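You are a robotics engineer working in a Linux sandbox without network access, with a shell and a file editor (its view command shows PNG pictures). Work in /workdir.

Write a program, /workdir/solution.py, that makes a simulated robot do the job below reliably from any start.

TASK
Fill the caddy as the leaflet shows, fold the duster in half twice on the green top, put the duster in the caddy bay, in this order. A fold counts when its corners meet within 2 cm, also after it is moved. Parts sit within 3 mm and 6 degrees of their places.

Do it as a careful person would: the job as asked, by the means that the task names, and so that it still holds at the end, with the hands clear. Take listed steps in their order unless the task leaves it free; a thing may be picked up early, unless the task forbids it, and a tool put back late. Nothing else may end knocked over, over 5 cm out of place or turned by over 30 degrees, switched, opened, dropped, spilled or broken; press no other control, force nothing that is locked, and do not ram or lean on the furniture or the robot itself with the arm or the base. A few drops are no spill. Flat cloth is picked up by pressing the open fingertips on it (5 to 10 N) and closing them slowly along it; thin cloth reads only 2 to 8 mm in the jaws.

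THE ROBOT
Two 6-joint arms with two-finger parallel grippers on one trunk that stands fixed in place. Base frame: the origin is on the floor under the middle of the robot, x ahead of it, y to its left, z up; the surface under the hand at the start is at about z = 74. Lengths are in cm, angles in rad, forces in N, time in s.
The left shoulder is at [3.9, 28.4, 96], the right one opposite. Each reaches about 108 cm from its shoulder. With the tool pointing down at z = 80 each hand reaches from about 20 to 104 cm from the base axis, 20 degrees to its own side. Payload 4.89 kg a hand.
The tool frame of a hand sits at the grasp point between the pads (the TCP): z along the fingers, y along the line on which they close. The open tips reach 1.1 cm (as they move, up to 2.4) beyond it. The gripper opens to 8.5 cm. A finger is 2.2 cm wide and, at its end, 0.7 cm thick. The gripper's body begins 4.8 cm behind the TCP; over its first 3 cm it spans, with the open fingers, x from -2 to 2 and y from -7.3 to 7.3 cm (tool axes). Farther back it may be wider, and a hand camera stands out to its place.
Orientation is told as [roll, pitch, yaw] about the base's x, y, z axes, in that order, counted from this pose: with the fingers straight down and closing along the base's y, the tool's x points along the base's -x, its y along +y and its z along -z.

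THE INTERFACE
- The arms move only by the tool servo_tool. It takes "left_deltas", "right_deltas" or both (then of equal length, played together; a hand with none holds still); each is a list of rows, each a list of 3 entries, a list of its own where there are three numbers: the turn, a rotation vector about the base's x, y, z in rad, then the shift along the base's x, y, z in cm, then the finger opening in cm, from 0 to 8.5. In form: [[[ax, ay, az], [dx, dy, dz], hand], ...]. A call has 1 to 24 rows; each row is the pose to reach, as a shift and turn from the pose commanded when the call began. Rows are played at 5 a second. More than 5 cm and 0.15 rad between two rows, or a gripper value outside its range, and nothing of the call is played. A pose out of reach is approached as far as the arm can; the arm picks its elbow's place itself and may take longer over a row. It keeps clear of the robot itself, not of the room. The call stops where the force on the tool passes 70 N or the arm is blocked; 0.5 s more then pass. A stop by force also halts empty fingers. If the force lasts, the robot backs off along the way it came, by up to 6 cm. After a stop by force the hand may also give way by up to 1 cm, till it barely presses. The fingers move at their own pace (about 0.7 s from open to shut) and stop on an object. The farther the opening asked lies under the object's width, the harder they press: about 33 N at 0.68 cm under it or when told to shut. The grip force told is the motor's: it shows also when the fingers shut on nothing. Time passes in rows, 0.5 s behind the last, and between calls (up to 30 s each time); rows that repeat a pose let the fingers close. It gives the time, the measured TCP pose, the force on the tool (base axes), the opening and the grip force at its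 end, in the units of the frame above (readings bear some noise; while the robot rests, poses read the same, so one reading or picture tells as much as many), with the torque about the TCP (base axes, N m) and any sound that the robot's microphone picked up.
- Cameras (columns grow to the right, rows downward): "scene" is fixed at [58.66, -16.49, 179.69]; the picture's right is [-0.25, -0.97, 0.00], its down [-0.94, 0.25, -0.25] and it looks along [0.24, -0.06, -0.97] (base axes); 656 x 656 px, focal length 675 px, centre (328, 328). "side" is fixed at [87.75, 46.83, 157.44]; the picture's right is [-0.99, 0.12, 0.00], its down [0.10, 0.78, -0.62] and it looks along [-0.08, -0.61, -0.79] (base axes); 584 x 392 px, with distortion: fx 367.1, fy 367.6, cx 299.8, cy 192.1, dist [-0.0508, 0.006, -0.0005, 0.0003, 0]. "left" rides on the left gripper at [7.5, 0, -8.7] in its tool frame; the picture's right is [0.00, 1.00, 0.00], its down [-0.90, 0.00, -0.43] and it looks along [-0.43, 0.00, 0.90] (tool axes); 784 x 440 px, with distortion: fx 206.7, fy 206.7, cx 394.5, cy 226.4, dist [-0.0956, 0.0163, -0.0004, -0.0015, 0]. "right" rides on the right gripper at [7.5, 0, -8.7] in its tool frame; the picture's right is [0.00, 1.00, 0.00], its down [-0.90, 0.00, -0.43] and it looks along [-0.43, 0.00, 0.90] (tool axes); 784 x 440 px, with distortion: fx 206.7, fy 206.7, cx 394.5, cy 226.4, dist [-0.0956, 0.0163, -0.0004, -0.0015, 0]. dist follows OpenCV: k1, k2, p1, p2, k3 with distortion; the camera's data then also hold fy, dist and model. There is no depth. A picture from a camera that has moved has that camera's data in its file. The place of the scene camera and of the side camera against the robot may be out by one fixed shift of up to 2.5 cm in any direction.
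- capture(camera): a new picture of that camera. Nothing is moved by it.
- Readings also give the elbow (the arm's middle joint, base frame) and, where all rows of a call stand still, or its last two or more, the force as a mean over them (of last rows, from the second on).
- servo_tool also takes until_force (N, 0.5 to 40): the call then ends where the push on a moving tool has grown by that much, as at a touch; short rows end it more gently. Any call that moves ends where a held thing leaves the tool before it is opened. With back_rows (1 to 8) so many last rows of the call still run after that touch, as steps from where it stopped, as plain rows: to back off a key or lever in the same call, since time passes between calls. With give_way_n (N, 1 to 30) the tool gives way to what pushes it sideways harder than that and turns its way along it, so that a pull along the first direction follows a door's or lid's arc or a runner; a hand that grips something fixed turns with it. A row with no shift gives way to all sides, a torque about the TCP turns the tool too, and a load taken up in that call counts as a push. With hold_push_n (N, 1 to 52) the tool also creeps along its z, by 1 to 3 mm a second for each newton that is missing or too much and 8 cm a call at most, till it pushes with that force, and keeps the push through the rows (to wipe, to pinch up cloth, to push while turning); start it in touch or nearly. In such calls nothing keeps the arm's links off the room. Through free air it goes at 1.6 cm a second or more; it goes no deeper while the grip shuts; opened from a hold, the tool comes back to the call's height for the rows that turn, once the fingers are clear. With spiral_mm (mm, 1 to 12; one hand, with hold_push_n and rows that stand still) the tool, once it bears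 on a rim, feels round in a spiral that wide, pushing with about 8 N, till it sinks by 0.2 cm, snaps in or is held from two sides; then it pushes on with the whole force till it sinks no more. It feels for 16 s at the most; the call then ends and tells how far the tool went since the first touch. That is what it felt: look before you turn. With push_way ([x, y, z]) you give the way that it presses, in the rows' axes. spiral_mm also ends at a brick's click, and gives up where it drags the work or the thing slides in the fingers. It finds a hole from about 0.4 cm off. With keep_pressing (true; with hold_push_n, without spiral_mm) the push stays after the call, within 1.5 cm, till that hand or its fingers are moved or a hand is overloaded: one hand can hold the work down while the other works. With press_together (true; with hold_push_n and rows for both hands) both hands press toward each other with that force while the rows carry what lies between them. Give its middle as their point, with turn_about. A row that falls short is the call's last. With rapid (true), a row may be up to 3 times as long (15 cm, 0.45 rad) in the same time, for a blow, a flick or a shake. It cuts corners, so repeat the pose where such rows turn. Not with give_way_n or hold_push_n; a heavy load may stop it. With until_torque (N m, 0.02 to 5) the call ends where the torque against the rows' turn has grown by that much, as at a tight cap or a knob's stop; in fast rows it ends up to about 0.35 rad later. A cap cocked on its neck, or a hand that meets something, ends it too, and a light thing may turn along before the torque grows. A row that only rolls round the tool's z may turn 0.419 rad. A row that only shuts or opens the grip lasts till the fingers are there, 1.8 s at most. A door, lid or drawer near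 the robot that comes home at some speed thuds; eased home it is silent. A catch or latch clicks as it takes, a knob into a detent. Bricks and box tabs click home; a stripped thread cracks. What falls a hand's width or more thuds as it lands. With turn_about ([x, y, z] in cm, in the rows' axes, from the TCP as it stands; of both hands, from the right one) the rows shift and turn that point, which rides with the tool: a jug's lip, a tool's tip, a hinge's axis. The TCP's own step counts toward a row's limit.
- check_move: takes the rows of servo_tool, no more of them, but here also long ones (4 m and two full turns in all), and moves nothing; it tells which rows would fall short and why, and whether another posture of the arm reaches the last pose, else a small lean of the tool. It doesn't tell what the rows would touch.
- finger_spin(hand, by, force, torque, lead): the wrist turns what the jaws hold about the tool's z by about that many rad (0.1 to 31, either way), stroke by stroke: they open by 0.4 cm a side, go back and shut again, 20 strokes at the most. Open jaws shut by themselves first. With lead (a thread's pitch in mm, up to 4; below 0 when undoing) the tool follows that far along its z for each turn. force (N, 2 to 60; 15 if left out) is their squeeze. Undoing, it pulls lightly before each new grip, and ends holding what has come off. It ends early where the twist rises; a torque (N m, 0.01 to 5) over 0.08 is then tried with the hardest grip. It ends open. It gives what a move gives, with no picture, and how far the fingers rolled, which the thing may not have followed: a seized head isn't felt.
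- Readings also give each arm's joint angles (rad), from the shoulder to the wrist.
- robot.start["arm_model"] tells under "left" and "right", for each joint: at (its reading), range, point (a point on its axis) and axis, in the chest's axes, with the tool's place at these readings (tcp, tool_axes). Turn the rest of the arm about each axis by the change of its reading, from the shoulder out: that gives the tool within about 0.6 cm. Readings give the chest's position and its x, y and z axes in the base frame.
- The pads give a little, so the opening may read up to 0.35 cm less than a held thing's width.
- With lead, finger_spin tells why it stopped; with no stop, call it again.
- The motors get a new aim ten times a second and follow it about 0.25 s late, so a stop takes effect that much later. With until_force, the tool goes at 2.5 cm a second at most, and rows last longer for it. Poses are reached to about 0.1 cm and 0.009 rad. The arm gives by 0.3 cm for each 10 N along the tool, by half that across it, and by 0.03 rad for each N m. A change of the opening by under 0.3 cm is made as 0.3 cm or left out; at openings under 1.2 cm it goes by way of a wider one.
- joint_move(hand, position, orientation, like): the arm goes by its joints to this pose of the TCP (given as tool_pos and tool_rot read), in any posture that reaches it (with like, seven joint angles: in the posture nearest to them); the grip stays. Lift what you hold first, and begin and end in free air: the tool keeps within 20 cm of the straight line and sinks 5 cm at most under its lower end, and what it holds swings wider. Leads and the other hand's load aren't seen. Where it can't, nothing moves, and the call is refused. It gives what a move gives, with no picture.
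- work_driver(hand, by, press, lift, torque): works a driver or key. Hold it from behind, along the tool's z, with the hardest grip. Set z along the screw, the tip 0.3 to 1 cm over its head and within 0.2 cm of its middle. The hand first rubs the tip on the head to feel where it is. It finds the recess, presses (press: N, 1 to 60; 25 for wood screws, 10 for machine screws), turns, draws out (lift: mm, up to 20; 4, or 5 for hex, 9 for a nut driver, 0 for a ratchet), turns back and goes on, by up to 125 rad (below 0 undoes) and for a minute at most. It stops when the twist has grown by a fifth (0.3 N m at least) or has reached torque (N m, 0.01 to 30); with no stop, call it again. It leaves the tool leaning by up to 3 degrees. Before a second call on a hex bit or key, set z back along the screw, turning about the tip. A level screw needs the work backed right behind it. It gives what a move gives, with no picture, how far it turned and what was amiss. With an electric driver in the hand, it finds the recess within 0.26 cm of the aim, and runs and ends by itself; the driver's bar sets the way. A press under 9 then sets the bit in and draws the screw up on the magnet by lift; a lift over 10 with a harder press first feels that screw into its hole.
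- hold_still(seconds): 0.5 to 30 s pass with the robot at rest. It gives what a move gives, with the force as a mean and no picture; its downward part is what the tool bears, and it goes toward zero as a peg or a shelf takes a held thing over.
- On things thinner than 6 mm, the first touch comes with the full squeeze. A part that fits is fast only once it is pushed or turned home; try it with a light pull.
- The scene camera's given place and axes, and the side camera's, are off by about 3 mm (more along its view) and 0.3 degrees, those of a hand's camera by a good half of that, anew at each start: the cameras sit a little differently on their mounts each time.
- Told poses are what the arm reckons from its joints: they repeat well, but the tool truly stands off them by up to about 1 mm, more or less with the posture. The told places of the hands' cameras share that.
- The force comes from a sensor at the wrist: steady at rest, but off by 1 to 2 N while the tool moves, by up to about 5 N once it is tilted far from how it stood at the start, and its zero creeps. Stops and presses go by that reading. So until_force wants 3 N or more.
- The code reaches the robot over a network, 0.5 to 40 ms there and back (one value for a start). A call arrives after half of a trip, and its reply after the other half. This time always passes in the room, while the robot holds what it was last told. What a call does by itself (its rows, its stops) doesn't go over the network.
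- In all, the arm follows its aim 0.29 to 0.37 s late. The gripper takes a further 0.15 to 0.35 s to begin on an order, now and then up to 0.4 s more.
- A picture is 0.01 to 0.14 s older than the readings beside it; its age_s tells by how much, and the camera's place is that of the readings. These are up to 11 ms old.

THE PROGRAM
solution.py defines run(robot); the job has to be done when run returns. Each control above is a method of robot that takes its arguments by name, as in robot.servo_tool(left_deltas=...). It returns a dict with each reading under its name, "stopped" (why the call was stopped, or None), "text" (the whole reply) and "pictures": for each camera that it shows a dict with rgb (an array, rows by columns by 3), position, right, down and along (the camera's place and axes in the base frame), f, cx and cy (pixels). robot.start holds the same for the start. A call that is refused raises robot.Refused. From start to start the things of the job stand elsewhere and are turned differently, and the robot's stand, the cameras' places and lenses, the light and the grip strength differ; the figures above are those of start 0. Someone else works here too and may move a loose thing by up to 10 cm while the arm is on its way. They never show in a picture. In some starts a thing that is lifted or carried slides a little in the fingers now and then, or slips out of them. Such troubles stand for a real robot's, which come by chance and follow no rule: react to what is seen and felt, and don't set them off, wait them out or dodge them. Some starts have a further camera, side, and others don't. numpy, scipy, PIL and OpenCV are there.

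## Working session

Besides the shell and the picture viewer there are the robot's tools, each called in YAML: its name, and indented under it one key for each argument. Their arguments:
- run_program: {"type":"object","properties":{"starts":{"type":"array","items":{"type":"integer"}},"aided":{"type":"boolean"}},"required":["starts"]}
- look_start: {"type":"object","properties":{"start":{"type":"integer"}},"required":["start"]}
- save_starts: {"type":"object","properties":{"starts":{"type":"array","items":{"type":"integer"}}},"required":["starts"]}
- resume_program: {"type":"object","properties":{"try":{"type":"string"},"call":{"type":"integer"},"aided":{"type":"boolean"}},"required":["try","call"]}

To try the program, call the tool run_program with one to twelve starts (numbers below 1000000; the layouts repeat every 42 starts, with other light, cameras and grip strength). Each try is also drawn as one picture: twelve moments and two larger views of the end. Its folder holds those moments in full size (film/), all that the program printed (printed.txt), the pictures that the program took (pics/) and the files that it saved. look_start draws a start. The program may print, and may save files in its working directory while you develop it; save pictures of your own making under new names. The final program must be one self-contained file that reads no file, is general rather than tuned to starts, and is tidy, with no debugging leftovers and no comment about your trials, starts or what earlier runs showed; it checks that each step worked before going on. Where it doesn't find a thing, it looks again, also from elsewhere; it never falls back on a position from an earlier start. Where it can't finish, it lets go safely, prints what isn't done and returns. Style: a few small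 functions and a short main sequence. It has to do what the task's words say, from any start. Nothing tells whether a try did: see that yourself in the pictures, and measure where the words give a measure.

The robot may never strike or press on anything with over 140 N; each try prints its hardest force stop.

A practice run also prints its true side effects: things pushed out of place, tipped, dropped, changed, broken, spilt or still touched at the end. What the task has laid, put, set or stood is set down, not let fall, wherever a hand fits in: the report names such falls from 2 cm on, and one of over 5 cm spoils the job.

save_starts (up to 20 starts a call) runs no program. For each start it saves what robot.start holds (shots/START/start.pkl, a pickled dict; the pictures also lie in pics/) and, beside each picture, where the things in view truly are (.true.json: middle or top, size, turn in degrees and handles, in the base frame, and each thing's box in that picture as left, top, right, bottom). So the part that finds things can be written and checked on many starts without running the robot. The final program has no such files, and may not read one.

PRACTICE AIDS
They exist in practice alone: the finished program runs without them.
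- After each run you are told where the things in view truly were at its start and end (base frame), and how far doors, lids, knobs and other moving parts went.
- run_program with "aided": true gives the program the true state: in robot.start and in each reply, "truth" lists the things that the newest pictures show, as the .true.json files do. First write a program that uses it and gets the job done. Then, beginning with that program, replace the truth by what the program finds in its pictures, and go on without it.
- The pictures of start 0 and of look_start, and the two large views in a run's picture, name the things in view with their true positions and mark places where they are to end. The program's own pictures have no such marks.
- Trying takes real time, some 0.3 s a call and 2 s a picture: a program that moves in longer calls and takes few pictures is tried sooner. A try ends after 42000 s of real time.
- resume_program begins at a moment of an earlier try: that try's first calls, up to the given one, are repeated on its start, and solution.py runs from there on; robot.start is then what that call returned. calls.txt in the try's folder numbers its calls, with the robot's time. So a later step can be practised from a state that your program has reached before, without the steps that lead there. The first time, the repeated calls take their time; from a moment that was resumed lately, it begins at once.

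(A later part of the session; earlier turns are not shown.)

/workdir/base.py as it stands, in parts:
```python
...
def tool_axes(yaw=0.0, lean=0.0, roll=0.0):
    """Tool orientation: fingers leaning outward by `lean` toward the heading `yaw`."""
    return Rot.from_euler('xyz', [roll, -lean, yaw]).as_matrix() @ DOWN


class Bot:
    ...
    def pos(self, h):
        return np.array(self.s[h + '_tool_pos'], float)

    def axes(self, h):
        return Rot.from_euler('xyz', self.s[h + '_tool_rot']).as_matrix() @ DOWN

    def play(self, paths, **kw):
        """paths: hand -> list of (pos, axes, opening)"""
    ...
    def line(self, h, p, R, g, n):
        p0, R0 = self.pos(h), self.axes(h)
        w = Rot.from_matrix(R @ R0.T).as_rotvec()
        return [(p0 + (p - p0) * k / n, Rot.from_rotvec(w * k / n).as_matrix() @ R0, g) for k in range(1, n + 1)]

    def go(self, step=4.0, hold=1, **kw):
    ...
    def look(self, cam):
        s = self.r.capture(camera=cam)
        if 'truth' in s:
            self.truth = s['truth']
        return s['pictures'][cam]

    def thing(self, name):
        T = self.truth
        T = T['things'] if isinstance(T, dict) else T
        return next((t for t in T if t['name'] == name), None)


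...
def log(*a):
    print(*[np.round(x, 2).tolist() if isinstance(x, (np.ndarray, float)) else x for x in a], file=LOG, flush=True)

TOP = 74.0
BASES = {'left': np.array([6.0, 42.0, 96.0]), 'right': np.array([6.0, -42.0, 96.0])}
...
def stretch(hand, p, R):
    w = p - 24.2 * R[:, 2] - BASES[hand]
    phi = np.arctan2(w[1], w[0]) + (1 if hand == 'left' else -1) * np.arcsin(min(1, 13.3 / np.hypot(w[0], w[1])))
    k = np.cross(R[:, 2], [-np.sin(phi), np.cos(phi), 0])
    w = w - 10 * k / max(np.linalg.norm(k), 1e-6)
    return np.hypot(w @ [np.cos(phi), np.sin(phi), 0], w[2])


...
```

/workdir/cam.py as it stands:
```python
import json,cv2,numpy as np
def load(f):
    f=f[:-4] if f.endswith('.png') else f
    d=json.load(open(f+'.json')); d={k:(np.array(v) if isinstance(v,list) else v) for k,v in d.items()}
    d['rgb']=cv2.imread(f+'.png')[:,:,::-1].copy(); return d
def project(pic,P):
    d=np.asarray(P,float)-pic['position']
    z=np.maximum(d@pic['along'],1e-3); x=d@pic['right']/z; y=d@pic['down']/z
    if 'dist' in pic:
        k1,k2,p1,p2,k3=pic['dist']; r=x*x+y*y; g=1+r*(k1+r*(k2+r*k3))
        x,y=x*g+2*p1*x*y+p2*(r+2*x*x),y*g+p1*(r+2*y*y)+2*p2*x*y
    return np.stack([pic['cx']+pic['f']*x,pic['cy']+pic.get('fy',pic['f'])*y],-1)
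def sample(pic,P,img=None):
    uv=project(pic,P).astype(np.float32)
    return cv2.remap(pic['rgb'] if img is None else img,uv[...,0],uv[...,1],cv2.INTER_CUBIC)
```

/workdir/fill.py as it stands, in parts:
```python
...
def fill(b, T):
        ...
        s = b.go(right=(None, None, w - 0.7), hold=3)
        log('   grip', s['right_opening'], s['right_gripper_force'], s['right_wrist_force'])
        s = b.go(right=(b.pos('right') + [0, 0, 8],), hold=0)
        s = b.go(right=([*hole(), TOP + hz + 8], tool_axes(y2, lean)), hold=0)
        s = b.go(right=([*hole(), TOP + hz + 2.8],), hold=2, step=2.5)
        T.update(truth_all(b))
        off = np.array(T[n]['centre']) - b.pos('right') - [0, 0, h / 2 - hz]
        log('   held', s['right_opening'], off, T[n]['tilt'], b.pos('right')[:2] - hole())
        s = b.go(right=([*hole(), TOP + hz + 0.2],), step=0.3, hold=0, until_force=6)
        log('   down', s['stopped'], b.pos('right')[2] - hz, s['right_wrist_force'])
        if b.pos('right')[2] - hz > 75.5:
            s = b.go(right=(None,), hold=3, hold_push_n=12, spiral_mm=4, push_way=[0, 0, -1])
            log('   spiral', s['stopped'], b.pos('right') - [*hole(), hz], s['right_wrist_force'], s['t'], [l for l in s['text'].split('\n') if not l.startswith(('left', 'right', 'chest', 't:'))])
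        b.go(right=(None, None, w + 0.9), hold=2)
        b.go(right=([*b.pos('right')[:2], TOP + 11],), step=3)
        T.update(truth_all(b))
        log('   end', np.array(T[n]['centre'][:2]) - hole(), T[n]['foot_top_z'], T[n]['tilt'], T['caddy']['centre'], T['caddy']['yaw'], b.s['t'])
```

View /workdir/v/m.png

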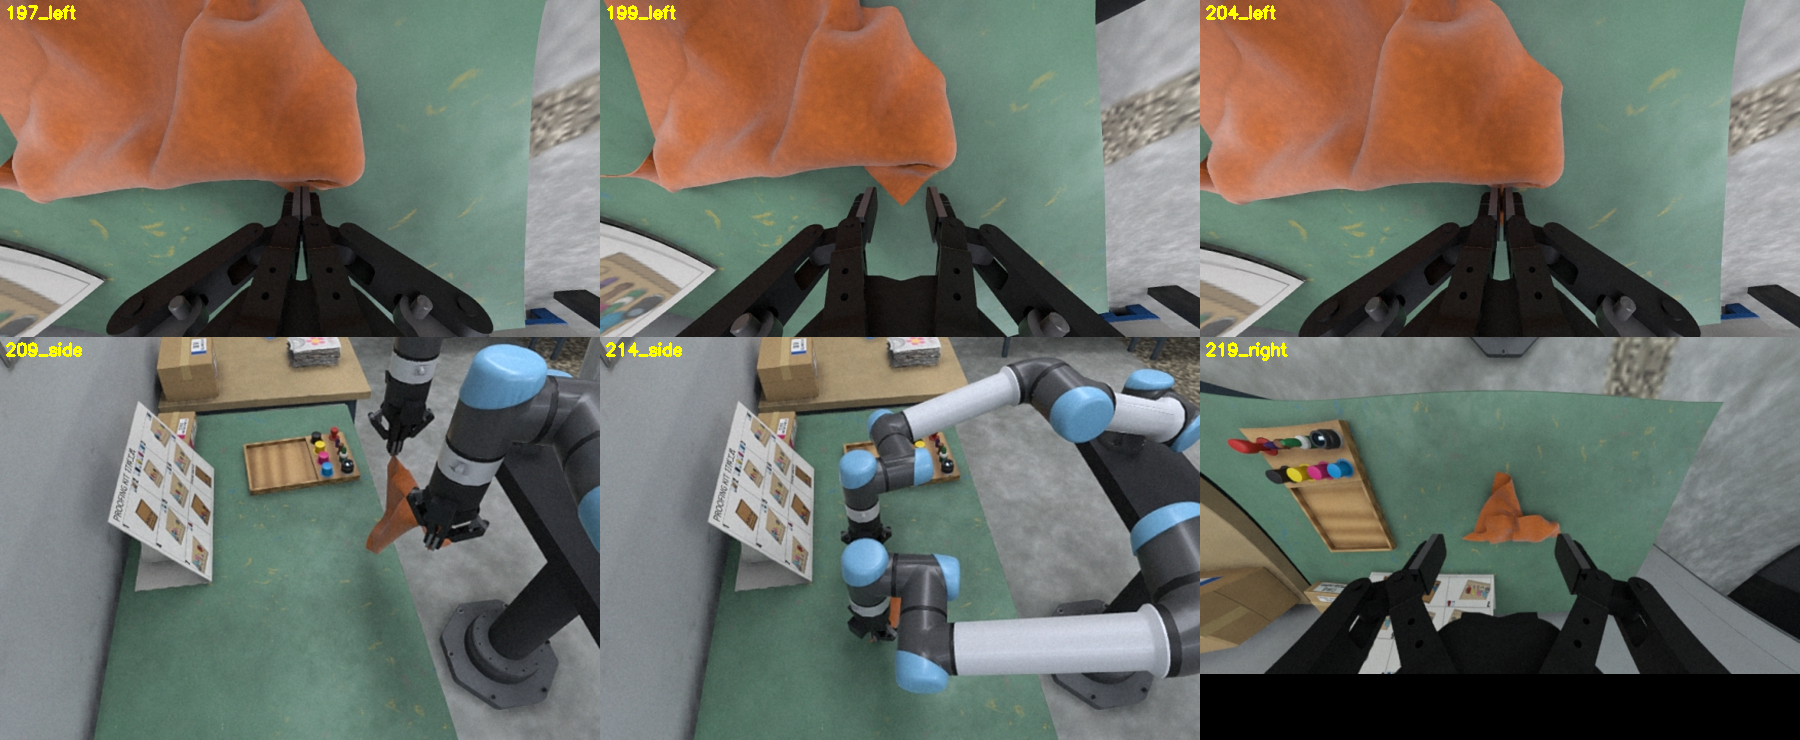

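```bash
cd /workdir; cat > cl.py <<'E'

SIDE = 30.0

def project(pic, points):
    d = np.asarray(points, float) - pic['position']
    z = np.maximum(d @ pic['along'], 1e-3)
    x, y = d @ pic['right'] / z, d @ pic['down'] / z
    k1, k2, p1, p2, k3 = pic.get('dist', np.zeros(5))
    r = np.minimum(x * x + y * y, 9.0)
    g = 1 + r * (k1 + r * (k2 + r * k3))
    return np.stack([pic['cx'] + pic['f'] * (x * g + 2 * p1 * x * y + p2 * (r + 2 * x * x)),
                     pic['cy'] + pic.get('fy', pic['f']) * (y * g + p1 * (r + 2 * y * y) + 2 * p2 * x * y)], -1)

def outline(pic, caddy, z=TOP + 0.2, res=0.125):
    x, y = np.meshgrid(np.arange(40, 115, res), np.arange(-50, 65, res), indexing='ij')
    uv = project(pic, np.stack([x, y, np.full_like(x, z)], -1)).astype(np.float32)
    im = cv2.remap(cv2.GaussianBlur(pic['rgb'], (0, 0), 0.7), uv[..., 0], uv[..., 1], cv2.INTER_LINEAR).astype(float)
    m = ((im[..., 0] - im[..., 1]) > 0.14 * (im[..., 0] + im[..., 1]) + 4)
    a = np.radians(caddy['yaw']); dx, dy = x - caddy['centre'][0], y - caddy['centre'][1]
    m &= (abs(dx * np.cos(a) + dy * np.sin(a)) > 12.5) | (abs(dy * np.cos(a) - dx * np.sin(a)) > 18.5)
    m = cv2.morphologyEx(m.astype(np.uint8), cv2.MORPH_OPEN, np.ones((2, 2)))
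    c = max(cv2.findContours(m, cv2.RETR_EXTERNAL, cv2.CHAIN_APPROX_NONE)[0], key=cv2.contourArea)[:, 0, ::-1] * res + [40, -50]
    from scipy.ndimage import gaussian_filter1d
    c = gaussian_filter1d(c, 1.5, axis=0, mode='wrap')
    if cv2.contourArea(c.astype(np.float32), True) < 0:
        c = c[::-1]
    c = np.vstack([c, c[:1]])
    s = np.r_[0, np.cumsum(np.linalg.norm(np.diff(c, axis=0), axis=1))]
    t = np.arange(0, s[-1], 0.25)
    return np.stack([np.interp(t, s, c[:, 0]), np.interp(t, s, c[:, 1])], 1)

def unit(v):
    return v / np.maximum(np.linalg.norm(v, axis=-1, keepdims=True), 1e-9)

def cross2(a, b):
    return a[..., 0] * b[..., 1] - a[..., 1] * b[..., 0]

def tips(c):
    a, b = unit(np.roll(c, -14, 0) - np.roll(c, -3, 0)), unit(np.roll(c, 14, 0) - np.roll(c, 3, 0))
    ang = np.arctan2(cross2(a, b), (a * b).sum(1)) % (2 * np.pi)
    a2, b2 = unit(np.roll(c, -10, 0) - c), unit(np.roll(c, 10, 0) - c)
    sharp = np.arctan2(cross2(a2, b2), (a2 * b2).sum(1)) % (2 * np.pi)
    from scipy.ndimage import minimum_filter1d
    idx = np.flatnonzero((sharp == minimum_filter1d(sharp, 21, mode='wrap')) & (sharp < 2.5))
    return [dict(i=i, p=c[i], u=unit(a2[i] + b2[i]), angle=ang[i]) for i in idx]

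def pairs(c, T):
    out = []
    for a in T:
        for b in T:
            d = np.linalg.norm(b['p'] - a['p'])
            run = np.roll(c, -a['i'], 0)[:(b['i'] - a['i']) % len(c) + 1]
            if not 22 < d < 38:
                continue
            off = cross2(unit(b['p'] - a['p']), run - a['p'])
            bow = max(-off.min(), 0.6 * off.max())
            if bow < 3.5:
                cost = 0.3 * abs(d - SIDE + 0.7) + 0.7 * bow + 2 * sum(max(t['angle'] - 1.6, 0.3 * (1.5 - t['angle']), 0) for t in (a, b))
                out.append((cost, a, b))
    return sorted(out, key=lambda t: t[0])

def reachable(hand, p, R):
    v = np.array(p, float) - BASES[hand]
    axis = unit(np.array([v[1], -v[0], 0]))
    for lean in np.arange(0, 1.1, 0.05):
        Q = Rot.from_rotvec(axis * lean).as_matrix() @ R
        if stretch(hand, np.array(p, float), Q) < 79.5:
            break
    return Q

def heading(hand, p):
    return np.arctan2(p[1] - BASES[hand][1], p[0] - BASES[hand][0])

def pinch_axes(hand, p, u):
    h = heading(hand, p)
    yaw = h + (np.arctan2(u[1], u[0]) - h + np.pi / 2) % np.pi - np.pi / 2
    for lean, limit in ((0, 1.6), (0.15, 1.0), (0.3, 0.8), (0.45, 0.6)):
        R = tool_axes(h + np.clip(yaw - h, -limit, limit), lean)
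        if stretch(hand, np.array([*p, TOP + 9]), R) < 80:
            return R

def yaw_of(R):
    return np.arctan2(-R[0, 1], R[1, 1])

def truth_log(b, tag):
    d = b.thing('duster')
    if d: log(tag, 't', b.s['t'], np.array(d['own_corners']), 'open', d['lies_open'])
    return d and np.array(d['own_corners'])

def pinch(b, spots, gap=4.0, push=7):
    tip = {h: np.array([*p[:2], TOP]) - 2.35 * R[:, 2] + [0, 0, 1.1 * abs(R[2, 0])] for h, (p, R) in spots.items()}
    b.go(**{h: (tip[h] + [0, 0, 7], R, gap) for h, (p, R) in spots.items()}, hold=0, step=4.8)
    b.go(**{h: (tip[h] + [0, 0, 0.9],) for h in spots}, hold=0, step=3)
    ok = True
    for h in spots:
        for g in (gap, gap + 1.2):
            if g > gap:
                b.go(**{h: (tip[h] + [0, 0, 1.5], None, g)}, hold=1)
            b.go(**{h: (tip[h] - [0, 0, 0.8],)}, step=0.45, hold=0, until_force=4)
            p, R = b.pos(h), b.axes(h)
            s = b.play({h: [(p, R, w) for w in [*np.linspace(g, 0, 6), 0]]}, hold_push_n=push, push_way=[0, 0, -1])
            log('   pinch', h, g, b.pos(h), s[h + '_opening'], s[h + '_wrist_force'], s['t'])
            if s[h + '_opening'] > 0.08:
                break
        else:
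            ok = False
    return ok

def route(b, points, step=4.0, **kw):
    """points: list of {hand: (pos, axes)}"""
    paths = {h: [] for h in points[0]}
    last = {h: (b.pos(h), b.axes(h)) for h in paths}
    for q in points:
        q = {h: (np.array(p, float), reachable(h, p, R)) for h, (p, R) in q.items()}
        n = int(np.ceil(max(max(np.linalg.norm(q[h][0] - last[h][0]) / step, Rot.from_matrix(q[h][1] @ last[h][1].T).magnitude() / 0.13, 1) for h in q)))
        for h in q:
            w = Rot.from_matrix(q[h][1] @ last[h][1].T).as_rotvec()
            paths[h] += [(last[h][0] + (q[h][0] - last[h][0]) * k / n, Rot.from_rotvec(w * k / n).as_matrix() @ last[h][1], b.grip[h]) for k in range(1, n + 1)]
        last = q
    return b.play(paths, **kw)

def release(b, hands):
    b.go(**{h: (None, None, 3.5) for h in hands}, hold=1)
    route(b, [{h: (b.pos(h) + [0, 0, 7], b.axes(h)) for h in hands}])

def view(b, W, tag):
    b.grip['left'] = b.grip['right'] = 8.5
    route(b, [{'left': ([W['x'] + 24, W['y'] + 3, 108], tool_axes(0)), 'right': ([W['x'] + 5, W['y'] - 38, 100], tool_axes(0))}] * 2, step=4.8)
    pic = b.look('left'); own = truth_log(b, tag)
    c = outline(pic, W['caddy'])
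    W.setdefault('views', []).append(dict(pic=pic, own=own, c=c, tag=tag))
    import pickle; pickle.dump(W, open('views.pkl', 'wb'))
    return c

def trail(b, W, t):
    p = t['p'] + 2.0 * t['u']
    h = 'left' if pinch_axes('left', p, t['u']) is not None else 'right'
    if h == 'right':
        b.go(left=([W['x'] + 5, W['y'] + 38, 100], tool_axes()), hold=0, step=4.8)
    if pinch(b, {h: (p, pinch_axes(h, p, t['u']))}):
        R = tool_axes(heading(h, [W['x'] + 20, W['y']]))
        x, y = W['x'] + 17, W['y']
        route(b, [{h: (b.pos(h) + [0, 0, 25], b.axes(h))}, {h: ([x, y - 12, TOP + 45], R)}, {h: ([x, y - 17, TOP + 45], R)}], step=4.8)
        route(b, [{h: ([x, y + 14, TOP + 12], R)}, {h: ([x, y + 26, TOP + 4], R)}], step=4)
    release(b, [h])

def spread(b, W, ta, tb):
    best = None
    for l, r in ((ta, tb), (tb, ta)):
        P = {'left': l['p'] + 2.0 * l['u'], 'right': r['p'] + 2.0 * r['u']}
        R = {'left': pinch_axes('left', P['left'], l['u']), 'right': pinch_axes('right', P['right'], r['u'])}
        if all(v is not None for v in R.values()):
            cost = sum(np.linalg.norm(P[h] - BASES[h][:2]) ** 4 for h in P)
            if best is None or cost < best[0]:
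                best = (cost, P, R)
    if best is None:
        return False
    _, P, R = best
    route(b, [{h: ([*P[h], TOP + 14], R[h]) for h in P}], step=4.8)
    if pinch(b, {h: (P[h], R[h]) for h in P}):
        v = P['left'] - P['right']; d = np.linalg.norm(v); m = (P['left'] + P['right']) / 2
        a0 = np.arctan2(-v[0], v[1])
        def at(m, z, a, d):
            e = np.array([-np.sin(a), np.cos(a)]) * d / 2
            return {h: ([*(m + s * e), z], tool_axes(np.clip(yaw_of(R[h]) + a - a0, -1.7, 1.7))) for h, s in (('left', 1), ('right', -1))}
        front = np.array([W['x'] + 6, W['y']])
        route(b, [at(m, TOP + 12, a0, d - 2)] + [at(m + (front + [5, 0] - m) * k, TOP + 12 + 25 * min(1, 1.5 * k), a0 * (1 - k), d - 2) for k in (0.33, 0.66, 1)], step=4.5)
        s = route(b, [at(front + [5, 0], TOP + 37, 0, d + 7)], step=0.45, until_force=3)
        d2 = b.pos('left')[1] - b.pos('right')[1]
        log('   stretch', d, d2, s['left_wrist_force'], s['right_wrist_force'], s['left_opening'], s['right_opening'])
        d2 -= 0.8
        route(b, [at(front - [4, 0], TOP + 37, 0, d2), at(front - [4, 0], TOP + 33, 0, d2), at(front + [19, 0], TOP + 10, 0, d2), at(front + [29, 0], TOP + 3.5, 0, d2)], step=3.5)
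    release(b, ['left', 'right'])
    return True

def flatten(b, W, n=6):
    for k in range(n):
        c = view(b, W, 'step %d' % k)
        T = tips(c); area = cv2.contourArea(c.astype(np.float32))
        Q = pairs(c, T)
        log('   area', area, 'pairs', [(round(q[0], 1), q[1]['p'].round(1).tolist(), q[2]['p'].round(1).tolist()) for q in Q[:2]])
        if area > 0.95 * SIDE ** 2:
            return True
        if not any(spread(b, W, *q[1:]) for q in Q if q[0] < 4.5):
            t = max(T, key=lambda t: np.linalg.norm(t['p'] - c.mean(0)) - 0.5 * (t['p'][1] - c.mean(0)[1]) - 4 * t['angle'])
            log('   trail', t['p'])
            trail(b, W, t)
    view(b, W, 'end')

def workplace(T):
    c = T['caddy']; a = np.radians(c['yaw'])
    return dict(x=T['green top']['top'][0] - 35, y=max(2, c['centre'][1] + abs(11 * np.sin(a)) + abs(17 * np.cos(a)) + 24), caddy=c)
E
cat > exp.py <<'E'

def run(robot):
    b = Bot(robot)
    T = {t['name']: t for t in b.truth}
    fill(b, T)
    flatten(b, workplace(T), 6)
E
sed -i "s/until_force=6)/until_force=11)/" fill.py
cat base.py fill.py cl.py exp.py > solution.py
cat > showv.py <<'E'
import sys,pickle,glob,numpy as np,cv2
from cam import sample
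sys.path.insert(0,'.')
import os; os.chdir('/tmp'); exec(open('/workdir/base.py').read()+open('/workdir/cl.py').read()); os.chdir('/workdir')
rows=[]; res=float(os.environ.get('RES',0.2)); H=int(48/res); Wd=int(54/res)
for d in sys.argv[1:]:
    W=pickle.load(open(d+'/views.pkl','rb')); row=[]
    for v in W['views']:
        c0=np.array([W['x']+20,(v['c'][:,1].max()+v['c'][:,1].min())/2])
        u,w=np.meshgrid(27-np.arange(Wd)*res,24-np.arange(H)*res)
        im=sample(v['pic'],np.stack([c0[0]+w,c0[1]+u,0*u+74.2],-1))[:,:,::-1].copy()
        px=lambda m:(int((27-(m[1]-c0[1]))/res),int((24-(m[0]-c0[0]))/res))
        T=tips(v['c']); Q=pairs(v['c'],T)
        if Q: cv2.line(im,px(Q[0][1]['p']),px(Q[0][2]['p']),(255,255,0),1); cv2.putText(im,'%.1f'%Q[0][0],(3,28),0,.45,(255,255,0))
        for t in T: cv2.circle(im,px(t['p']),4,(0,255,255),1)
        if v['own'] is not None:
            for i,m in enumerate(v['own']): cv2.circle(im,px(m),2,(255,0,0),-1); cv2.putText(im,str(i),px(m),0,.45,(255,255,255))
        cv2.putText(im,d.split('_')[-1]+' '+v['tag'],(3,12),0,.45,(0,255,255)); row.append(im)
    rows.append(row)
n=min(7,max(map(len,rows))); rows=[r[i:i+n] for r in rows for i in range(0,len(r),n)]
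cv2.imwrite('v/m.png',np.vstack([np.hstack(r+[r[0]*0]*(n-len(r))) for r in rows]))
E
```

```text
(no output)
```

run_program:
  starts: [0,3,5,6]
  aided: true

```text
start 0: the program crashed; ended at 279 s after 153 calls; force stops 0; side effects: none; picture: runs/009_start0/film.png
truly, at the start (base frame, cm): caddy middle [77.9, -45.5, 75.1], turned -86.0 degrees; cyan ink pot middle [97.7, -29.6, 76.1], turned 54.0 degrees; magenta ink pot middle [85.0, -1.4, 76.1], turned 132.0 degrees; yellow ink pot middle [60.7, -23.7, 76.1], turned 58.0 degrees; black ink pot middle [81.3, -26.5, 76.1], turned -58.0 degrees; stand magnifier middle [88.0, -23.9, 76.4], turned -112.0 degrees; dropper bottle middle [80.1, -12.9, 77.5], turned 50.0 degrees; small dabber middle [74.4, -28.1, 76.6], turned 177.0 degrees; round proof stamp middle [95.8, -13.8, 76.5], turned 153.0 degrees; marking crayon middle [66.9, -20.8, 76.3], turned -87.0 degrees; duster middle [71.7, 15.1, 76.1], its own corners [[75.6, 16.7, 74.1], [82.2, 12.2, 75.6], [64.4, 18.3, 74.1], [70.7, 24.4, 74.1]], 24% lying open; green top top [92.0, -15.0, 74.0], turned -90.0 degrees; caddy bay top [84.0, -45.1, 74.8], turned -86.0 degrees
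truly, at the end (base frame, cm): caddy middle [77.9, -45.5, 75.1], turned -86.0 degrees; cyan ink pot middle [70.2, -38.2, 76.9], turned 53.0 degrees; magenta ink pot middle [70.6, -43.4, 76.9], turned 87.0 degrees; yellow ink pot middle [70.9, -48.6, 76.9], turned 14.0 degrees; black ink pot middle [71.3, -53.7, 76.9], turned -103.0 degrees; stand magnifier middle [64.0, -38.1, 77.2], turned -112.0 degrees; dropper bottle middle [64.2, -42.9, 78.3], turned -16.0 degrees; small dabber middle [64.5, -46.7, 77.4], turned 107.0 degrees; round proof stamp middle [65.1, -54.9, 77.3], turned 118.0 degrees; marking crayon middle [64.7, -50.4, 77.1], turned -157.0 degrees; duster middle [83.0, 12.7, 75.2], its own corners [[77.2, 5.2, 74.1], [83.1, 12.1, 74.1], [87.8, 12.6, 75.3], [79.7, 14.9, 74.6]], 29% lying open; green top top [92.0, -15.0, 74.0], turned -90.0 degrees; caddy bay top [84.0, -45.1, 74.8], turned -86.0 degrees; leaflet middle [114.8, -25.2, 87.3], turned -89.0 degrees
Traceback (most recent call last):
  File "solution.py", line 359, in run
    flatten(b, workplace(T), 6)
    ~~~~~~~^^^^^^^^^^^^^^^^^^^^
  File "solution.py", line 345, in flatten
    if not any(spread(b, W, *q[1:]) for q in Q if q[0] < 4.5):
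           ~~~^^^^^^^^^^^^^^^^^^^^^^^^^^^^^^^^^^^^^^^^^^^^^^^
  File "solution.py", line 345, in <genexpr>
    if not any(spread(b, W, *q[1:]) for q in Q if q[0] < 4.5):
               ~~~~~~^^^^^^^^^^^^^^
  File "solution.py", line 321, in spread
    if pinch(b, {h: (P[h], R[h]) for h in P}):
       ~~~~~^^^^^^^^^^^^^^^^^^^^^^^^^^^^^^^^^
  File "solution.py", line 260, in pinch
    b.go(**{h: (tip[h] - [0, 0, 0.8],)}, step=0.45, hold=0, until_force=4)
    ~~~~^^^^^^^^^^^^^^^^^^^^^^^^^^^^^^^^^^^^^^^^^^^^^^^^^^^^^^^^^^^^^^^^^^
  File "solution.py", line 61, in go
    return self.play({h: self.line(h, *g, n) + [g] * hold for h, g in goals.items()}, **kw)
           ~~~~~~~~~^^^^^^^^^^^^^^^^^^^^^^^^^^^^^^^^^^^^^^^^^^^^^^^^^^^^^^^^^^^^^^^^^^^^^^^
  File "solution.py", line 38, in play
    self.s = self.r.servo_tool(**args, **kw)
             ~~~~~~~~~~~~~~~~~^^^^^^^^^^^^^^
Refused: row 1 steps farther than a row can; nothing moved

start 3: the program ran to its end; ended at 357 s after 187 calls; force stops 0; side effects: none; picture: runs/009_start3/film.png
truly, at the start (base frame, cm): caddy middle [69.7, -47.9, 75.1], turned -19.0 degrees; cyan ink pot middle [59.1, -18.7, 76.1], turned 114.0 degrees; magenta ink pot middle [82.0, -20.7, 76.1], turned -39.0 degrees; yellow ink pot middle [93.8, -21.1, 76.1], turned 140.0 degrees; black ink pot middle [74.7, -6.1, 76.1], turned -171.0 degrees; stand magnifier middle [88.6, -11.8, 76.4], turned -46.0 degrees; dropper bottle middle [74.3, -24.2, 77.5], turned -104.0 degrees; small dabber middle [91.2, 3.5, 76.6], turned 156.0 degrees; round proof stamp middle [75.9, -12.8, 76.5], turned 55.0 degrees; marking crayon middle [81.8, -2.2, 76.3], turned -101.0 degrees; duster middle [74.3, 26.0, 76.5], its own corners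 [[75.6, 24.2, 74.1], [79.0, 20.9, 74.4], [67.4, 31.7, 74.1], [75.9, 37.6, 74.1]], 20% lying open; green top top [87.0, -10.0, 74.0], turned -90.0 degrees; caddy bay top [71.6, -42.1, 74.8], turned -19.0 degrees
truly, at the end (base frame, cm): caddy middle [69.7, -47.9, 75.1], turned -19.0 degrees; cyan ink pot middle [60.0, -52.2, 76.9], turned 114.0 degrees; magenta ink pot middle [64.9, -53.9, 76.9], turned -40.0 degrees; yellow ink pot middle [69.9, -55.5, 76.9], turned 139.0 degrees; black ink pot middle [74.7, -57.2, 76.9], turned -167.0 degrees; stand magnifier middle [57.4, -58.0, 77.2], turned -47.0 degrees; dropper bottle middle [62.1, -59.5, 78.3], turned -103.0 degrees; small dabber middle [65.7, -60.7, 77.4], turned 136.0 degrees; round proof stamp middle [73.3, -63.4, 77.3], turned 55.0 degrees; marking crayon middle [69.0, -62.0, 77.1], turned -110.0 degrees; duster middle [72.7, -10.6, 74.8], its own corners [[93.9, -13.7, 74.3], [65.7, -19.0, 74.1], [54.2, -3.2, 75.6], [67.3, -13.8, 74.1]], 46% lying open; green top top [87.0, -10.0, 74.0], turned -90.0 degrees; caddy bay top [71.6, -42.1, 74.8], turned -19.0 degrees

start 5: the program ran to its end; ended at 389 s after 194 calls; force stops 0; side effects: none; picture: runs/009_start5/film.png
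truly, at the start (base frame, cm): caddy middle [80.2, -51.3, 75.1], turned -156.0 degrees; cyan ink pot middle [86.6, -11.3, 76.1], turned 8.0 degrees; magenta ink pot middle [72.3, -13.5, 76.1], turned -64.0 degrees; yellow ink pot middle [64.1, -22.7, 76.1], turned -150.0 degrees; black ink pot middle [89.6, -22.6, 76.1], turned -119.0 degrees; stand magnifier middle [71.4, -21.0, 76.4], turned 23.0 degrees; dropper bottle middle [97.6, -16.3, 77.5], turned -50.0 degrees; small dabber middle [90.7, -4.0, 76.6], turned -6.0 degrees; round proof stamp middle [78.6, -11.6, 76.5], turned -41.0 degrees; marking crayon middle [87.3, -15.9, 76.3], turned 84.0 degrees; duster middle [78.7, 17.2, 76.0], its own corners [[82.4, 17.1, 74.1], [82.2, 10.0, 75.8], [82.4, 20.2, 77.5], [84.5, 26.6, 74.2]], 24% lying open; green top top [92.0, -10.0, 74.0], turned -90.0 degrees; caddy bay top [82.7, -56.8, 74.8], turned -156.0 degrees
truly, at the end (base frame, cm): caddy middle [80.2, -51.3, 75.1], turned -156.0 degrees; cyan ink pot middle [84.4, -41.6, 76.9], turned 43.0 degrees; magenta ink pot middle [79.7, -43.7, 76.9], turned -64.0 degrees; yellow ink pot middle [75.0, -45.8, 76.9], turned -151.0 degrees; black ink pot middle [70.2, -47.9, 76.9], turned -119.0 degrees; stand magnifier middle [82.3, -35.6, 77.2], turned 24.0 degrees; dropper bottle middle [77.9, -37.6, 78.3], turned -30.0 degrees; small dabber middle [74.4, -39.1, 77.4], turned 16.0 degrees; round proof stamp middle [67.0, -42.4, 77.3], turned -41.0 degrees; marking crayon middle [71.1, -40.5, 77.1], turned 93.0 degrees; duster middle [85.9, 0.9, 74.4], its own corners [[72.7, 12.4, 74.1], [89.3, 13.9, 74.3], [81.2, -9.8, 74.2], [79.2, -16.6, 74.1]], 62% lying open; green top top [92.0, -10.0, 74.0], turned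 -90.0 degrees; caddy bay top [82.8, -56.9, 74.8], turned -156.0 degrees

start 6: the program crashed; ended at 383 s after 193 calls; force stops 0; side effects: proof cloth is still touched; picture: runs/009_start6/film.png
truly, at the start (base frame, cm): caddy middle [72.4, -32.6, 75.1], turned 178.0 degrees; cyan ink pot middle [84.9, 3.5, 76.1], turned -32.0 degrees; magenta ink pot middle [75.4, -8.6, 76.1], turned 79.0 degrees; yellow ink pot middle [61.7, 8.7, 76.1], turned -135.0 degrees; black ink pot middle [57.2, -2.5, 76.1], turned 173.0 degrees; stand magnifier middle [70.8, 2.4, 76.4], turned -96.0 degrees; dropper bottle middle [92.8, -16.3, 77.5], turned -34.0 degrees; small dabber middle [69.3, 13.7, 76.6], turned -75.0 degrees; round proof stamp middle [84.5, 11.2, 76.5], turned -95.0 degrees; marking crayon middle [88.4, -3.8, 76.3], turned -116.0 degrees; duster middle [69.0, 43.5, 75.9], its own corners [[72.8, 42.4, 74.1], [76.6, 39.2, 76.4], [66.3, 50.0, 74.1], [68.5, 53.0, 74.1]], 23% lying open; green top top [87.0, 10.0, 74.0], turned -90.0 degrees; caddy bay top [72.1, -38.7, 74.8], turned 178.0 degrees
truly, at the end (base frame, cm): caddy middle [72.4, -32.6, 75.1], turned 178.0 degrees; cyan ink pot middle [80.5, -25.7, 76.9], turned -28.0 degrees; magenta ink pot middle [75.3, -25.5, 76.9], turned 79.0 degrees; yellow ink pot middle [70.0, -25.3, 76.9], turned -135.0 degrees; black ink pot middle [64.8, -25.1, 76.9], turned 173.0 degrees; stand magnifier middle [81.2, -19.4, 77.2], turned -96.0 degrees; dropper bottle middle [76.4, -19.3, 78.3], turned -34.0 degrees; small dabber middle [72.6, -19.1, 77.4], turned -75.0 degrees; round proof stamp middle [64.5, -18.8, 77.3], turned -95.0 degrees; marking crayon middle [68.9, -19.0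, 77.1], turned -116.0 degrees; duster middle [75.6, 21.2, 80.4], its own corners [[70.9, 27.5, 85.2], [68.9, 23.5, 74.4], [68.3, 20.1, 75.4], [86.9, 23.7, 89.7]], 27% lying open; green top top [87.0, 10.0, 74.0], turned -90.0 degrees; caddy bay top [72.1, -38.7, 74.8], turned 178.0 degrees; leaflet middle [111.1, 3.1, 87.3], turned -89.0 degrees
Traceback (most recent call last):
  File "solution.py", line 359, in run
    flatten(b, workplace(T), 6)
    ~~~~~~~^^^^^^^^^^^^^^^^^^^^
  File "solution.py", line 345, in flatten
    if not any(spread(b, W, *q[1:]) for q in Q if q[0] < 4.5):
           ~~~^^^^^^^^^^^^^^^^^^^^^^^^^^^^^^^^^^^^^^^^^^^^^^^
  File "solution.py", line 345, in <genexpr>
    if not any(spread(b, W, *q[1:]) for q in Q if q[0] < 4.5):
               ~~~~~~^^^^^^^^^^^^^^
  File "solution.py", line 329, in spread
    s = route(b, [at(front + [5, 0], TOP + 37, 0, d + 7)], step=0.45, until_force=3)
  File "solution.py", line 281, in route
    return b.play(paths, **kw)
           ~~~~~~^^^^^^^^^^^^^
  File "solution.py", line 38, in play
    self.s = self.r.servo_tool(**args, **kw)
             ~~~~~~~~~~~~~~~~~^^^^^^^^^^^^^^
Refused: row 1 steps farther than a row can; nothing moved
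```

```bash
cd /workdir; python3 showv.py runs/009_*; sed -n '/^step 0/,$p' runs/009_start0/log.txt | cut -c1-170
```

```text
step 0 t 170.6 [[75.6, 16.7, 74.1], [82.2, 12.2, 75.6], [64.4, 18.3, 74.1], [70.7, 24.4, 74.1]] open 0.24
   area 195.83 pairs []
   trail [81.69, 12.72]
   pinch left 4.0 [79.77, 12.26, 76.7] 1.12 [-0.4, 0.1, 8.3] 179.7
step 1 t 192.5 [[75.6, 20.2, 74.4], [73.9, 30.1, 76.9], [71.6, 8.6, 74.1], [74.3, 10.0, 74.1]] open 0.39
   area 342.31 pairs []
   trail [65.8, 7.64]
   pinch left 4.0 [66.9, 9.38, 76.64] 0.65 [-1.0, 0.9, 6.4] 205.2
step 2 t 219.0 [[85.5, 7.5, 74.1], [82.1, 12.9, 74.1], [72.7, 25.1, 74.2], [76.5, 13.7, 75.4]] open 0.32
   area 259.09 pairs [(np.float64(2.3), [73.8, 30.7], [72.2, 6.0])]
   pinch left 4.0 [75.02, 29.09, 76.57] 0.32 [-1.2, -0.1, 6.9] 234.5
   pinch right 4.0 [73.93, 7.14, 76.79] 0.65 [0.9, 0.8, 7.1] 244.0
   stopped stopped in row 5 (right hand): the held thing left the tool; the commanded pose is now the measured one
   stretch 22.04 29.02 [0.2, 0.0, -0.2] [0.1, 0.5, -0.3] 0.32 0.0
step 3 t 271.3 [[77.2, 5.2, 74.1], [83.1, 12.1, 74.1], [87.8, 12.6, 75.3], [79.7, 14.9, 74.6]] open 0.29
   area 240.76 pairs [(np.float64(4.2), [94.8, 15.5], [72.8, 19.2])]
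```

View /workdir/v/m.png

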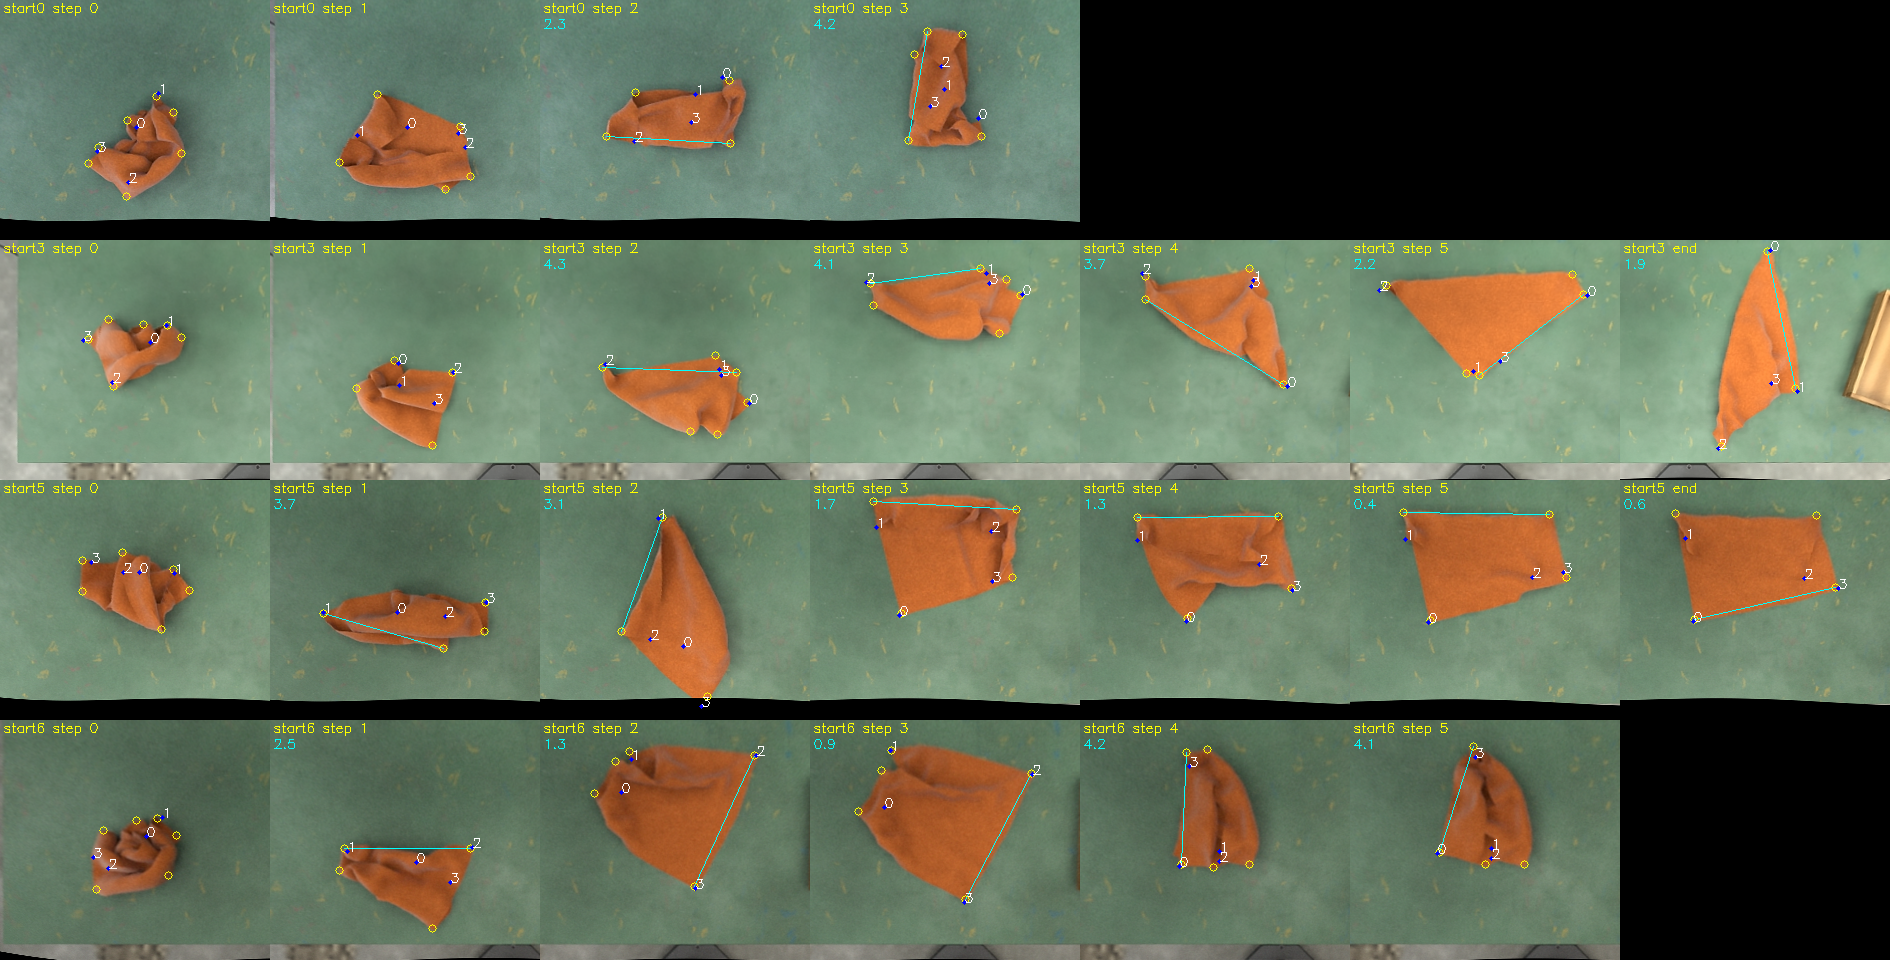

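```bash
cd /workdir; for s in 3 5 6; do echo == $s; sed -n '/^step 0/,$p' runs/009_start$s/log.txt | grep -v area | sed -e 's/\[\[.*\]\]//' -e 's/stopped stopped//' -e 's/; the commanded.*//' | cut -c1-150; done
```

```text
== 3
step 0 t 172.5  open 0.2
   trail [76.4, 18.03]
   pinch left 4.0 [76.0, 19.97, 76.8] 0.59 [-0.2, 0.6, 7.1] 182.0
step 1 t 196.2  open 0.24
   trail [69.51, 14.73]
   pinch left 4.0 [68.34, 16.29, 76.55] 0.25 [-0.6, 1.2, 7.5] 205.6
step 2 t 218.9  open 0.36
   pinch left 4.0 [68.9, 30.72, 76.61] 0.31 [-1.3, 0.5, 7.4] 230.8
   pinch right 4.0 [68.86, 6.85, 76.61] 0.25 [0.4, 0.1, 6.8] 235.6
   stretch 23.93 24.78 [-1.1, -2.0, 0.0] [-0.7, 2.3, -0.5] 0.31 0.25
step 3 t 251.2  open 0.38
   pinch left 4.0 [86.17, 15.03, 76.54] 0.31 [-1.5, -0.1, 7.8] 263.8
   pinch right 4.0 [88.36, -5.1, 76.68] 0.47 [-0.4, 6.6, 7.4] 269.1
   stretch 20.45 19.62 [-0.5, -2.4, 0.1] [-0.1, 3.4, -0.7] 0.31 0.43
step 4 t 283.5  open 0.44
   pinch left 4.0 [85.11, 10.83, 76.66] 0.4 [-1.5, 0.1, 7.8] 297.9
   pinch right 4.0 [68.87, -14.0, 76.56] 0.15 [-0.6, 1.3, 6.6] 302.6
   stretch 29.76 36.76 [0.1, -1.9, 0.0] [-0.4, 2.5, -1.0] 0.15 0.15
step 5 t 320.3  open 0.57
   pinch left 4.0 [70.92, 4.1, 76.54] 0.12 [-0.5, 1.5, 6.8] 335.4
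   pinch right 4.0 [85.49, -15.33, 76.53] 0.25 [-1.1, 2.0, 6.8] 340.2
    in row 12 (left hand): the held thing left the tool
   stretch 24.39 31.45 [-0.4, -0.2, 0.6] [0.5, 0.7, -0.9] 0.0 0.25
end t 357.3  open 0.46
== 5
step 0 t 171.0  open 0.24
   trail [78.92, 6.96]
   pinch left 4.0 [79.24, 8.89, 76.65] 0.25 [0.3, -0.2, 6.7] 180.2
step 1 t 193.2  open 0.33
   pinch left 4.0 [73.81, 29.47, 76.58] 0.21 [0.0, 0.2, 8.2] 205.7
   pinch right 4.0 [69.04, 8.27, 76.66] 0.8 [0.8, -1.1, 7.0] 215.1
    in row 5 (right hand): the held thing left the tool
   stretch 21.7 28.7 [-0.1, -0.5, -0.3] [0.1, 0.3, -0.5] 0.21 0.0
step 2 t 242.2  open 0.52
   pinch left 4.0 [91.97, 14.96, 76.56] 0.29 [-1.5, 0.1, 6.8] 253.4
   pinch right 4.0 [71.29, 21.88, 76.66] 0.32 [2.1, -0.2, 6.7] 257.4
   stretch 22.14 20.1 [0.1, -4.1, -0.7] [-0.2, 3.0, -0.1] 0.25 0.32
step 3 t 272.9  open 0.59
   pinch left 4.0 [94.96, 11.38, 76.86] 0.4 [-1.3, 0.5, 7.0] 289.0
   pinch right 4.0 [93.34, -13.3, 76.79] 0.84 [0.8, 0.5, 7.4] 298.5
   stretch 25.5 26.62 [-0.2, -2.9, -0.5] [-0.2, 1.6, -0.6] 0.4 0.25
step 4 t 313.4  open 0.52
   pinch left 4.0 [92.02, 14.78, 76.77] 0.29 [-0.7, -0.5, 6.8] 325.4
   pinch right 4.0 [91.95, -10.23, 76.73] 0.84 [1.5, -0.1, 7.6] 334.9
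   stretch 25.57 27.7 [0.3, -3.1, -0.6] [-0.4, 2.2, -0.7] 0.25 0.25
step 5 t 352.5  open 0.61
   pinch left 4.0 [93.21, 15.08, 76.74] 0.87 [-0.6, -0.4, 7.0] 367.4
   pinch right 4.0 [92.26, -10.91, 76.68] 0.32 [-0.3, 1.6, 6.9] 372.4
   stretch 26.6 26.97 [0.0, -2.4, -0.4] [-0.1, 1.0, -0.3] 0.25 0.32
end t 389.1  open 0.62
== 6
step 0 t 163.0  open 0.23
   trail [72.84, 36.32]
   pinch left 4.0 [72.42, 38.26, 76.88] 0.65 [1.2, 0.2, 6.7] 178.9
step 1 t 194.1  open 0.3
   pinch left 4.0 [68.93, 39.17, 76.67] 0.65 [0.1, -0.1, 6.6] 211.8
   pinch right 4.0 [69.36, 17.21, 76.54] 0.24 [0.3, 0.8, 6.9] 221.3
   stretch 22.07 24.19 [0.3, -2.7, -0.9] [0.1, 2.4, 0.1] 0.31 0.19
step 2 t 239.4  open 0.7
   pinch left 4.0 [64.69, 7.89, 76.52] 0.0 [0.0, -1.4, 6.1] 250.4
   pinch left 5.2 [64.67, 7.92, 76.51] 0.24 [-1.0, -0.4, 6.9] 261.5
   pinch right 4.0 [87.6, -2.79, 76.53] 0.0 [-1.7, -1.2, 6.7] 267.1
   pinch right 5.2 [87.61, -2.8, 76.52] 0.0 [-0.7, -0.8, 6.4] 279.3
step 3 t 285.4  open 0.79
   pinch left 4.0 [62.03, 7.49, 76.51] 0.0 [-1.2, -0.1, 6.5] 298.8
   pinch left 5.2 [62.02, 7.52, 76.53] 0.24 [-0.9, 0.6, 6.7] 310.1
   pinch right 4.0 [84.45, -4.43, 76.53] 0.19 [-1.9, 0.0, 6.9] 314.5
    in row 7 (right hand): the held thing left the tool
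   stretch 25.44 29.07 [-0.1, -0.7, -0.9] [0.5, 0.6, 0.1] 0.29 0.0
step 4 t 329.9  open 0.34
   pinch left 4.0 [88.31, 24.25, 76.53] 0.19 [-1.4, -0.1, 7.0] 340.4
   pinch right 4.0 [68.1, 25.79, 76.81] 0.0 [-0.6, -0.9, 7.6] 344.9
   pinch right 5.2 [68.1, 25.84, 76.79] 0.0 [0.4, 0.2, 6.7] 355.5
step 5 t 362.6  open 0.37
   pinch left 4.0 [88.68, 23.51, 76.53] 0.29 [0.6, 1.2, 6.7] 374.4
   pinch right 4.0 [70.71, 27.8, 76.73] 0.24 [1.6, 0.3, 7.7] 380.1
```

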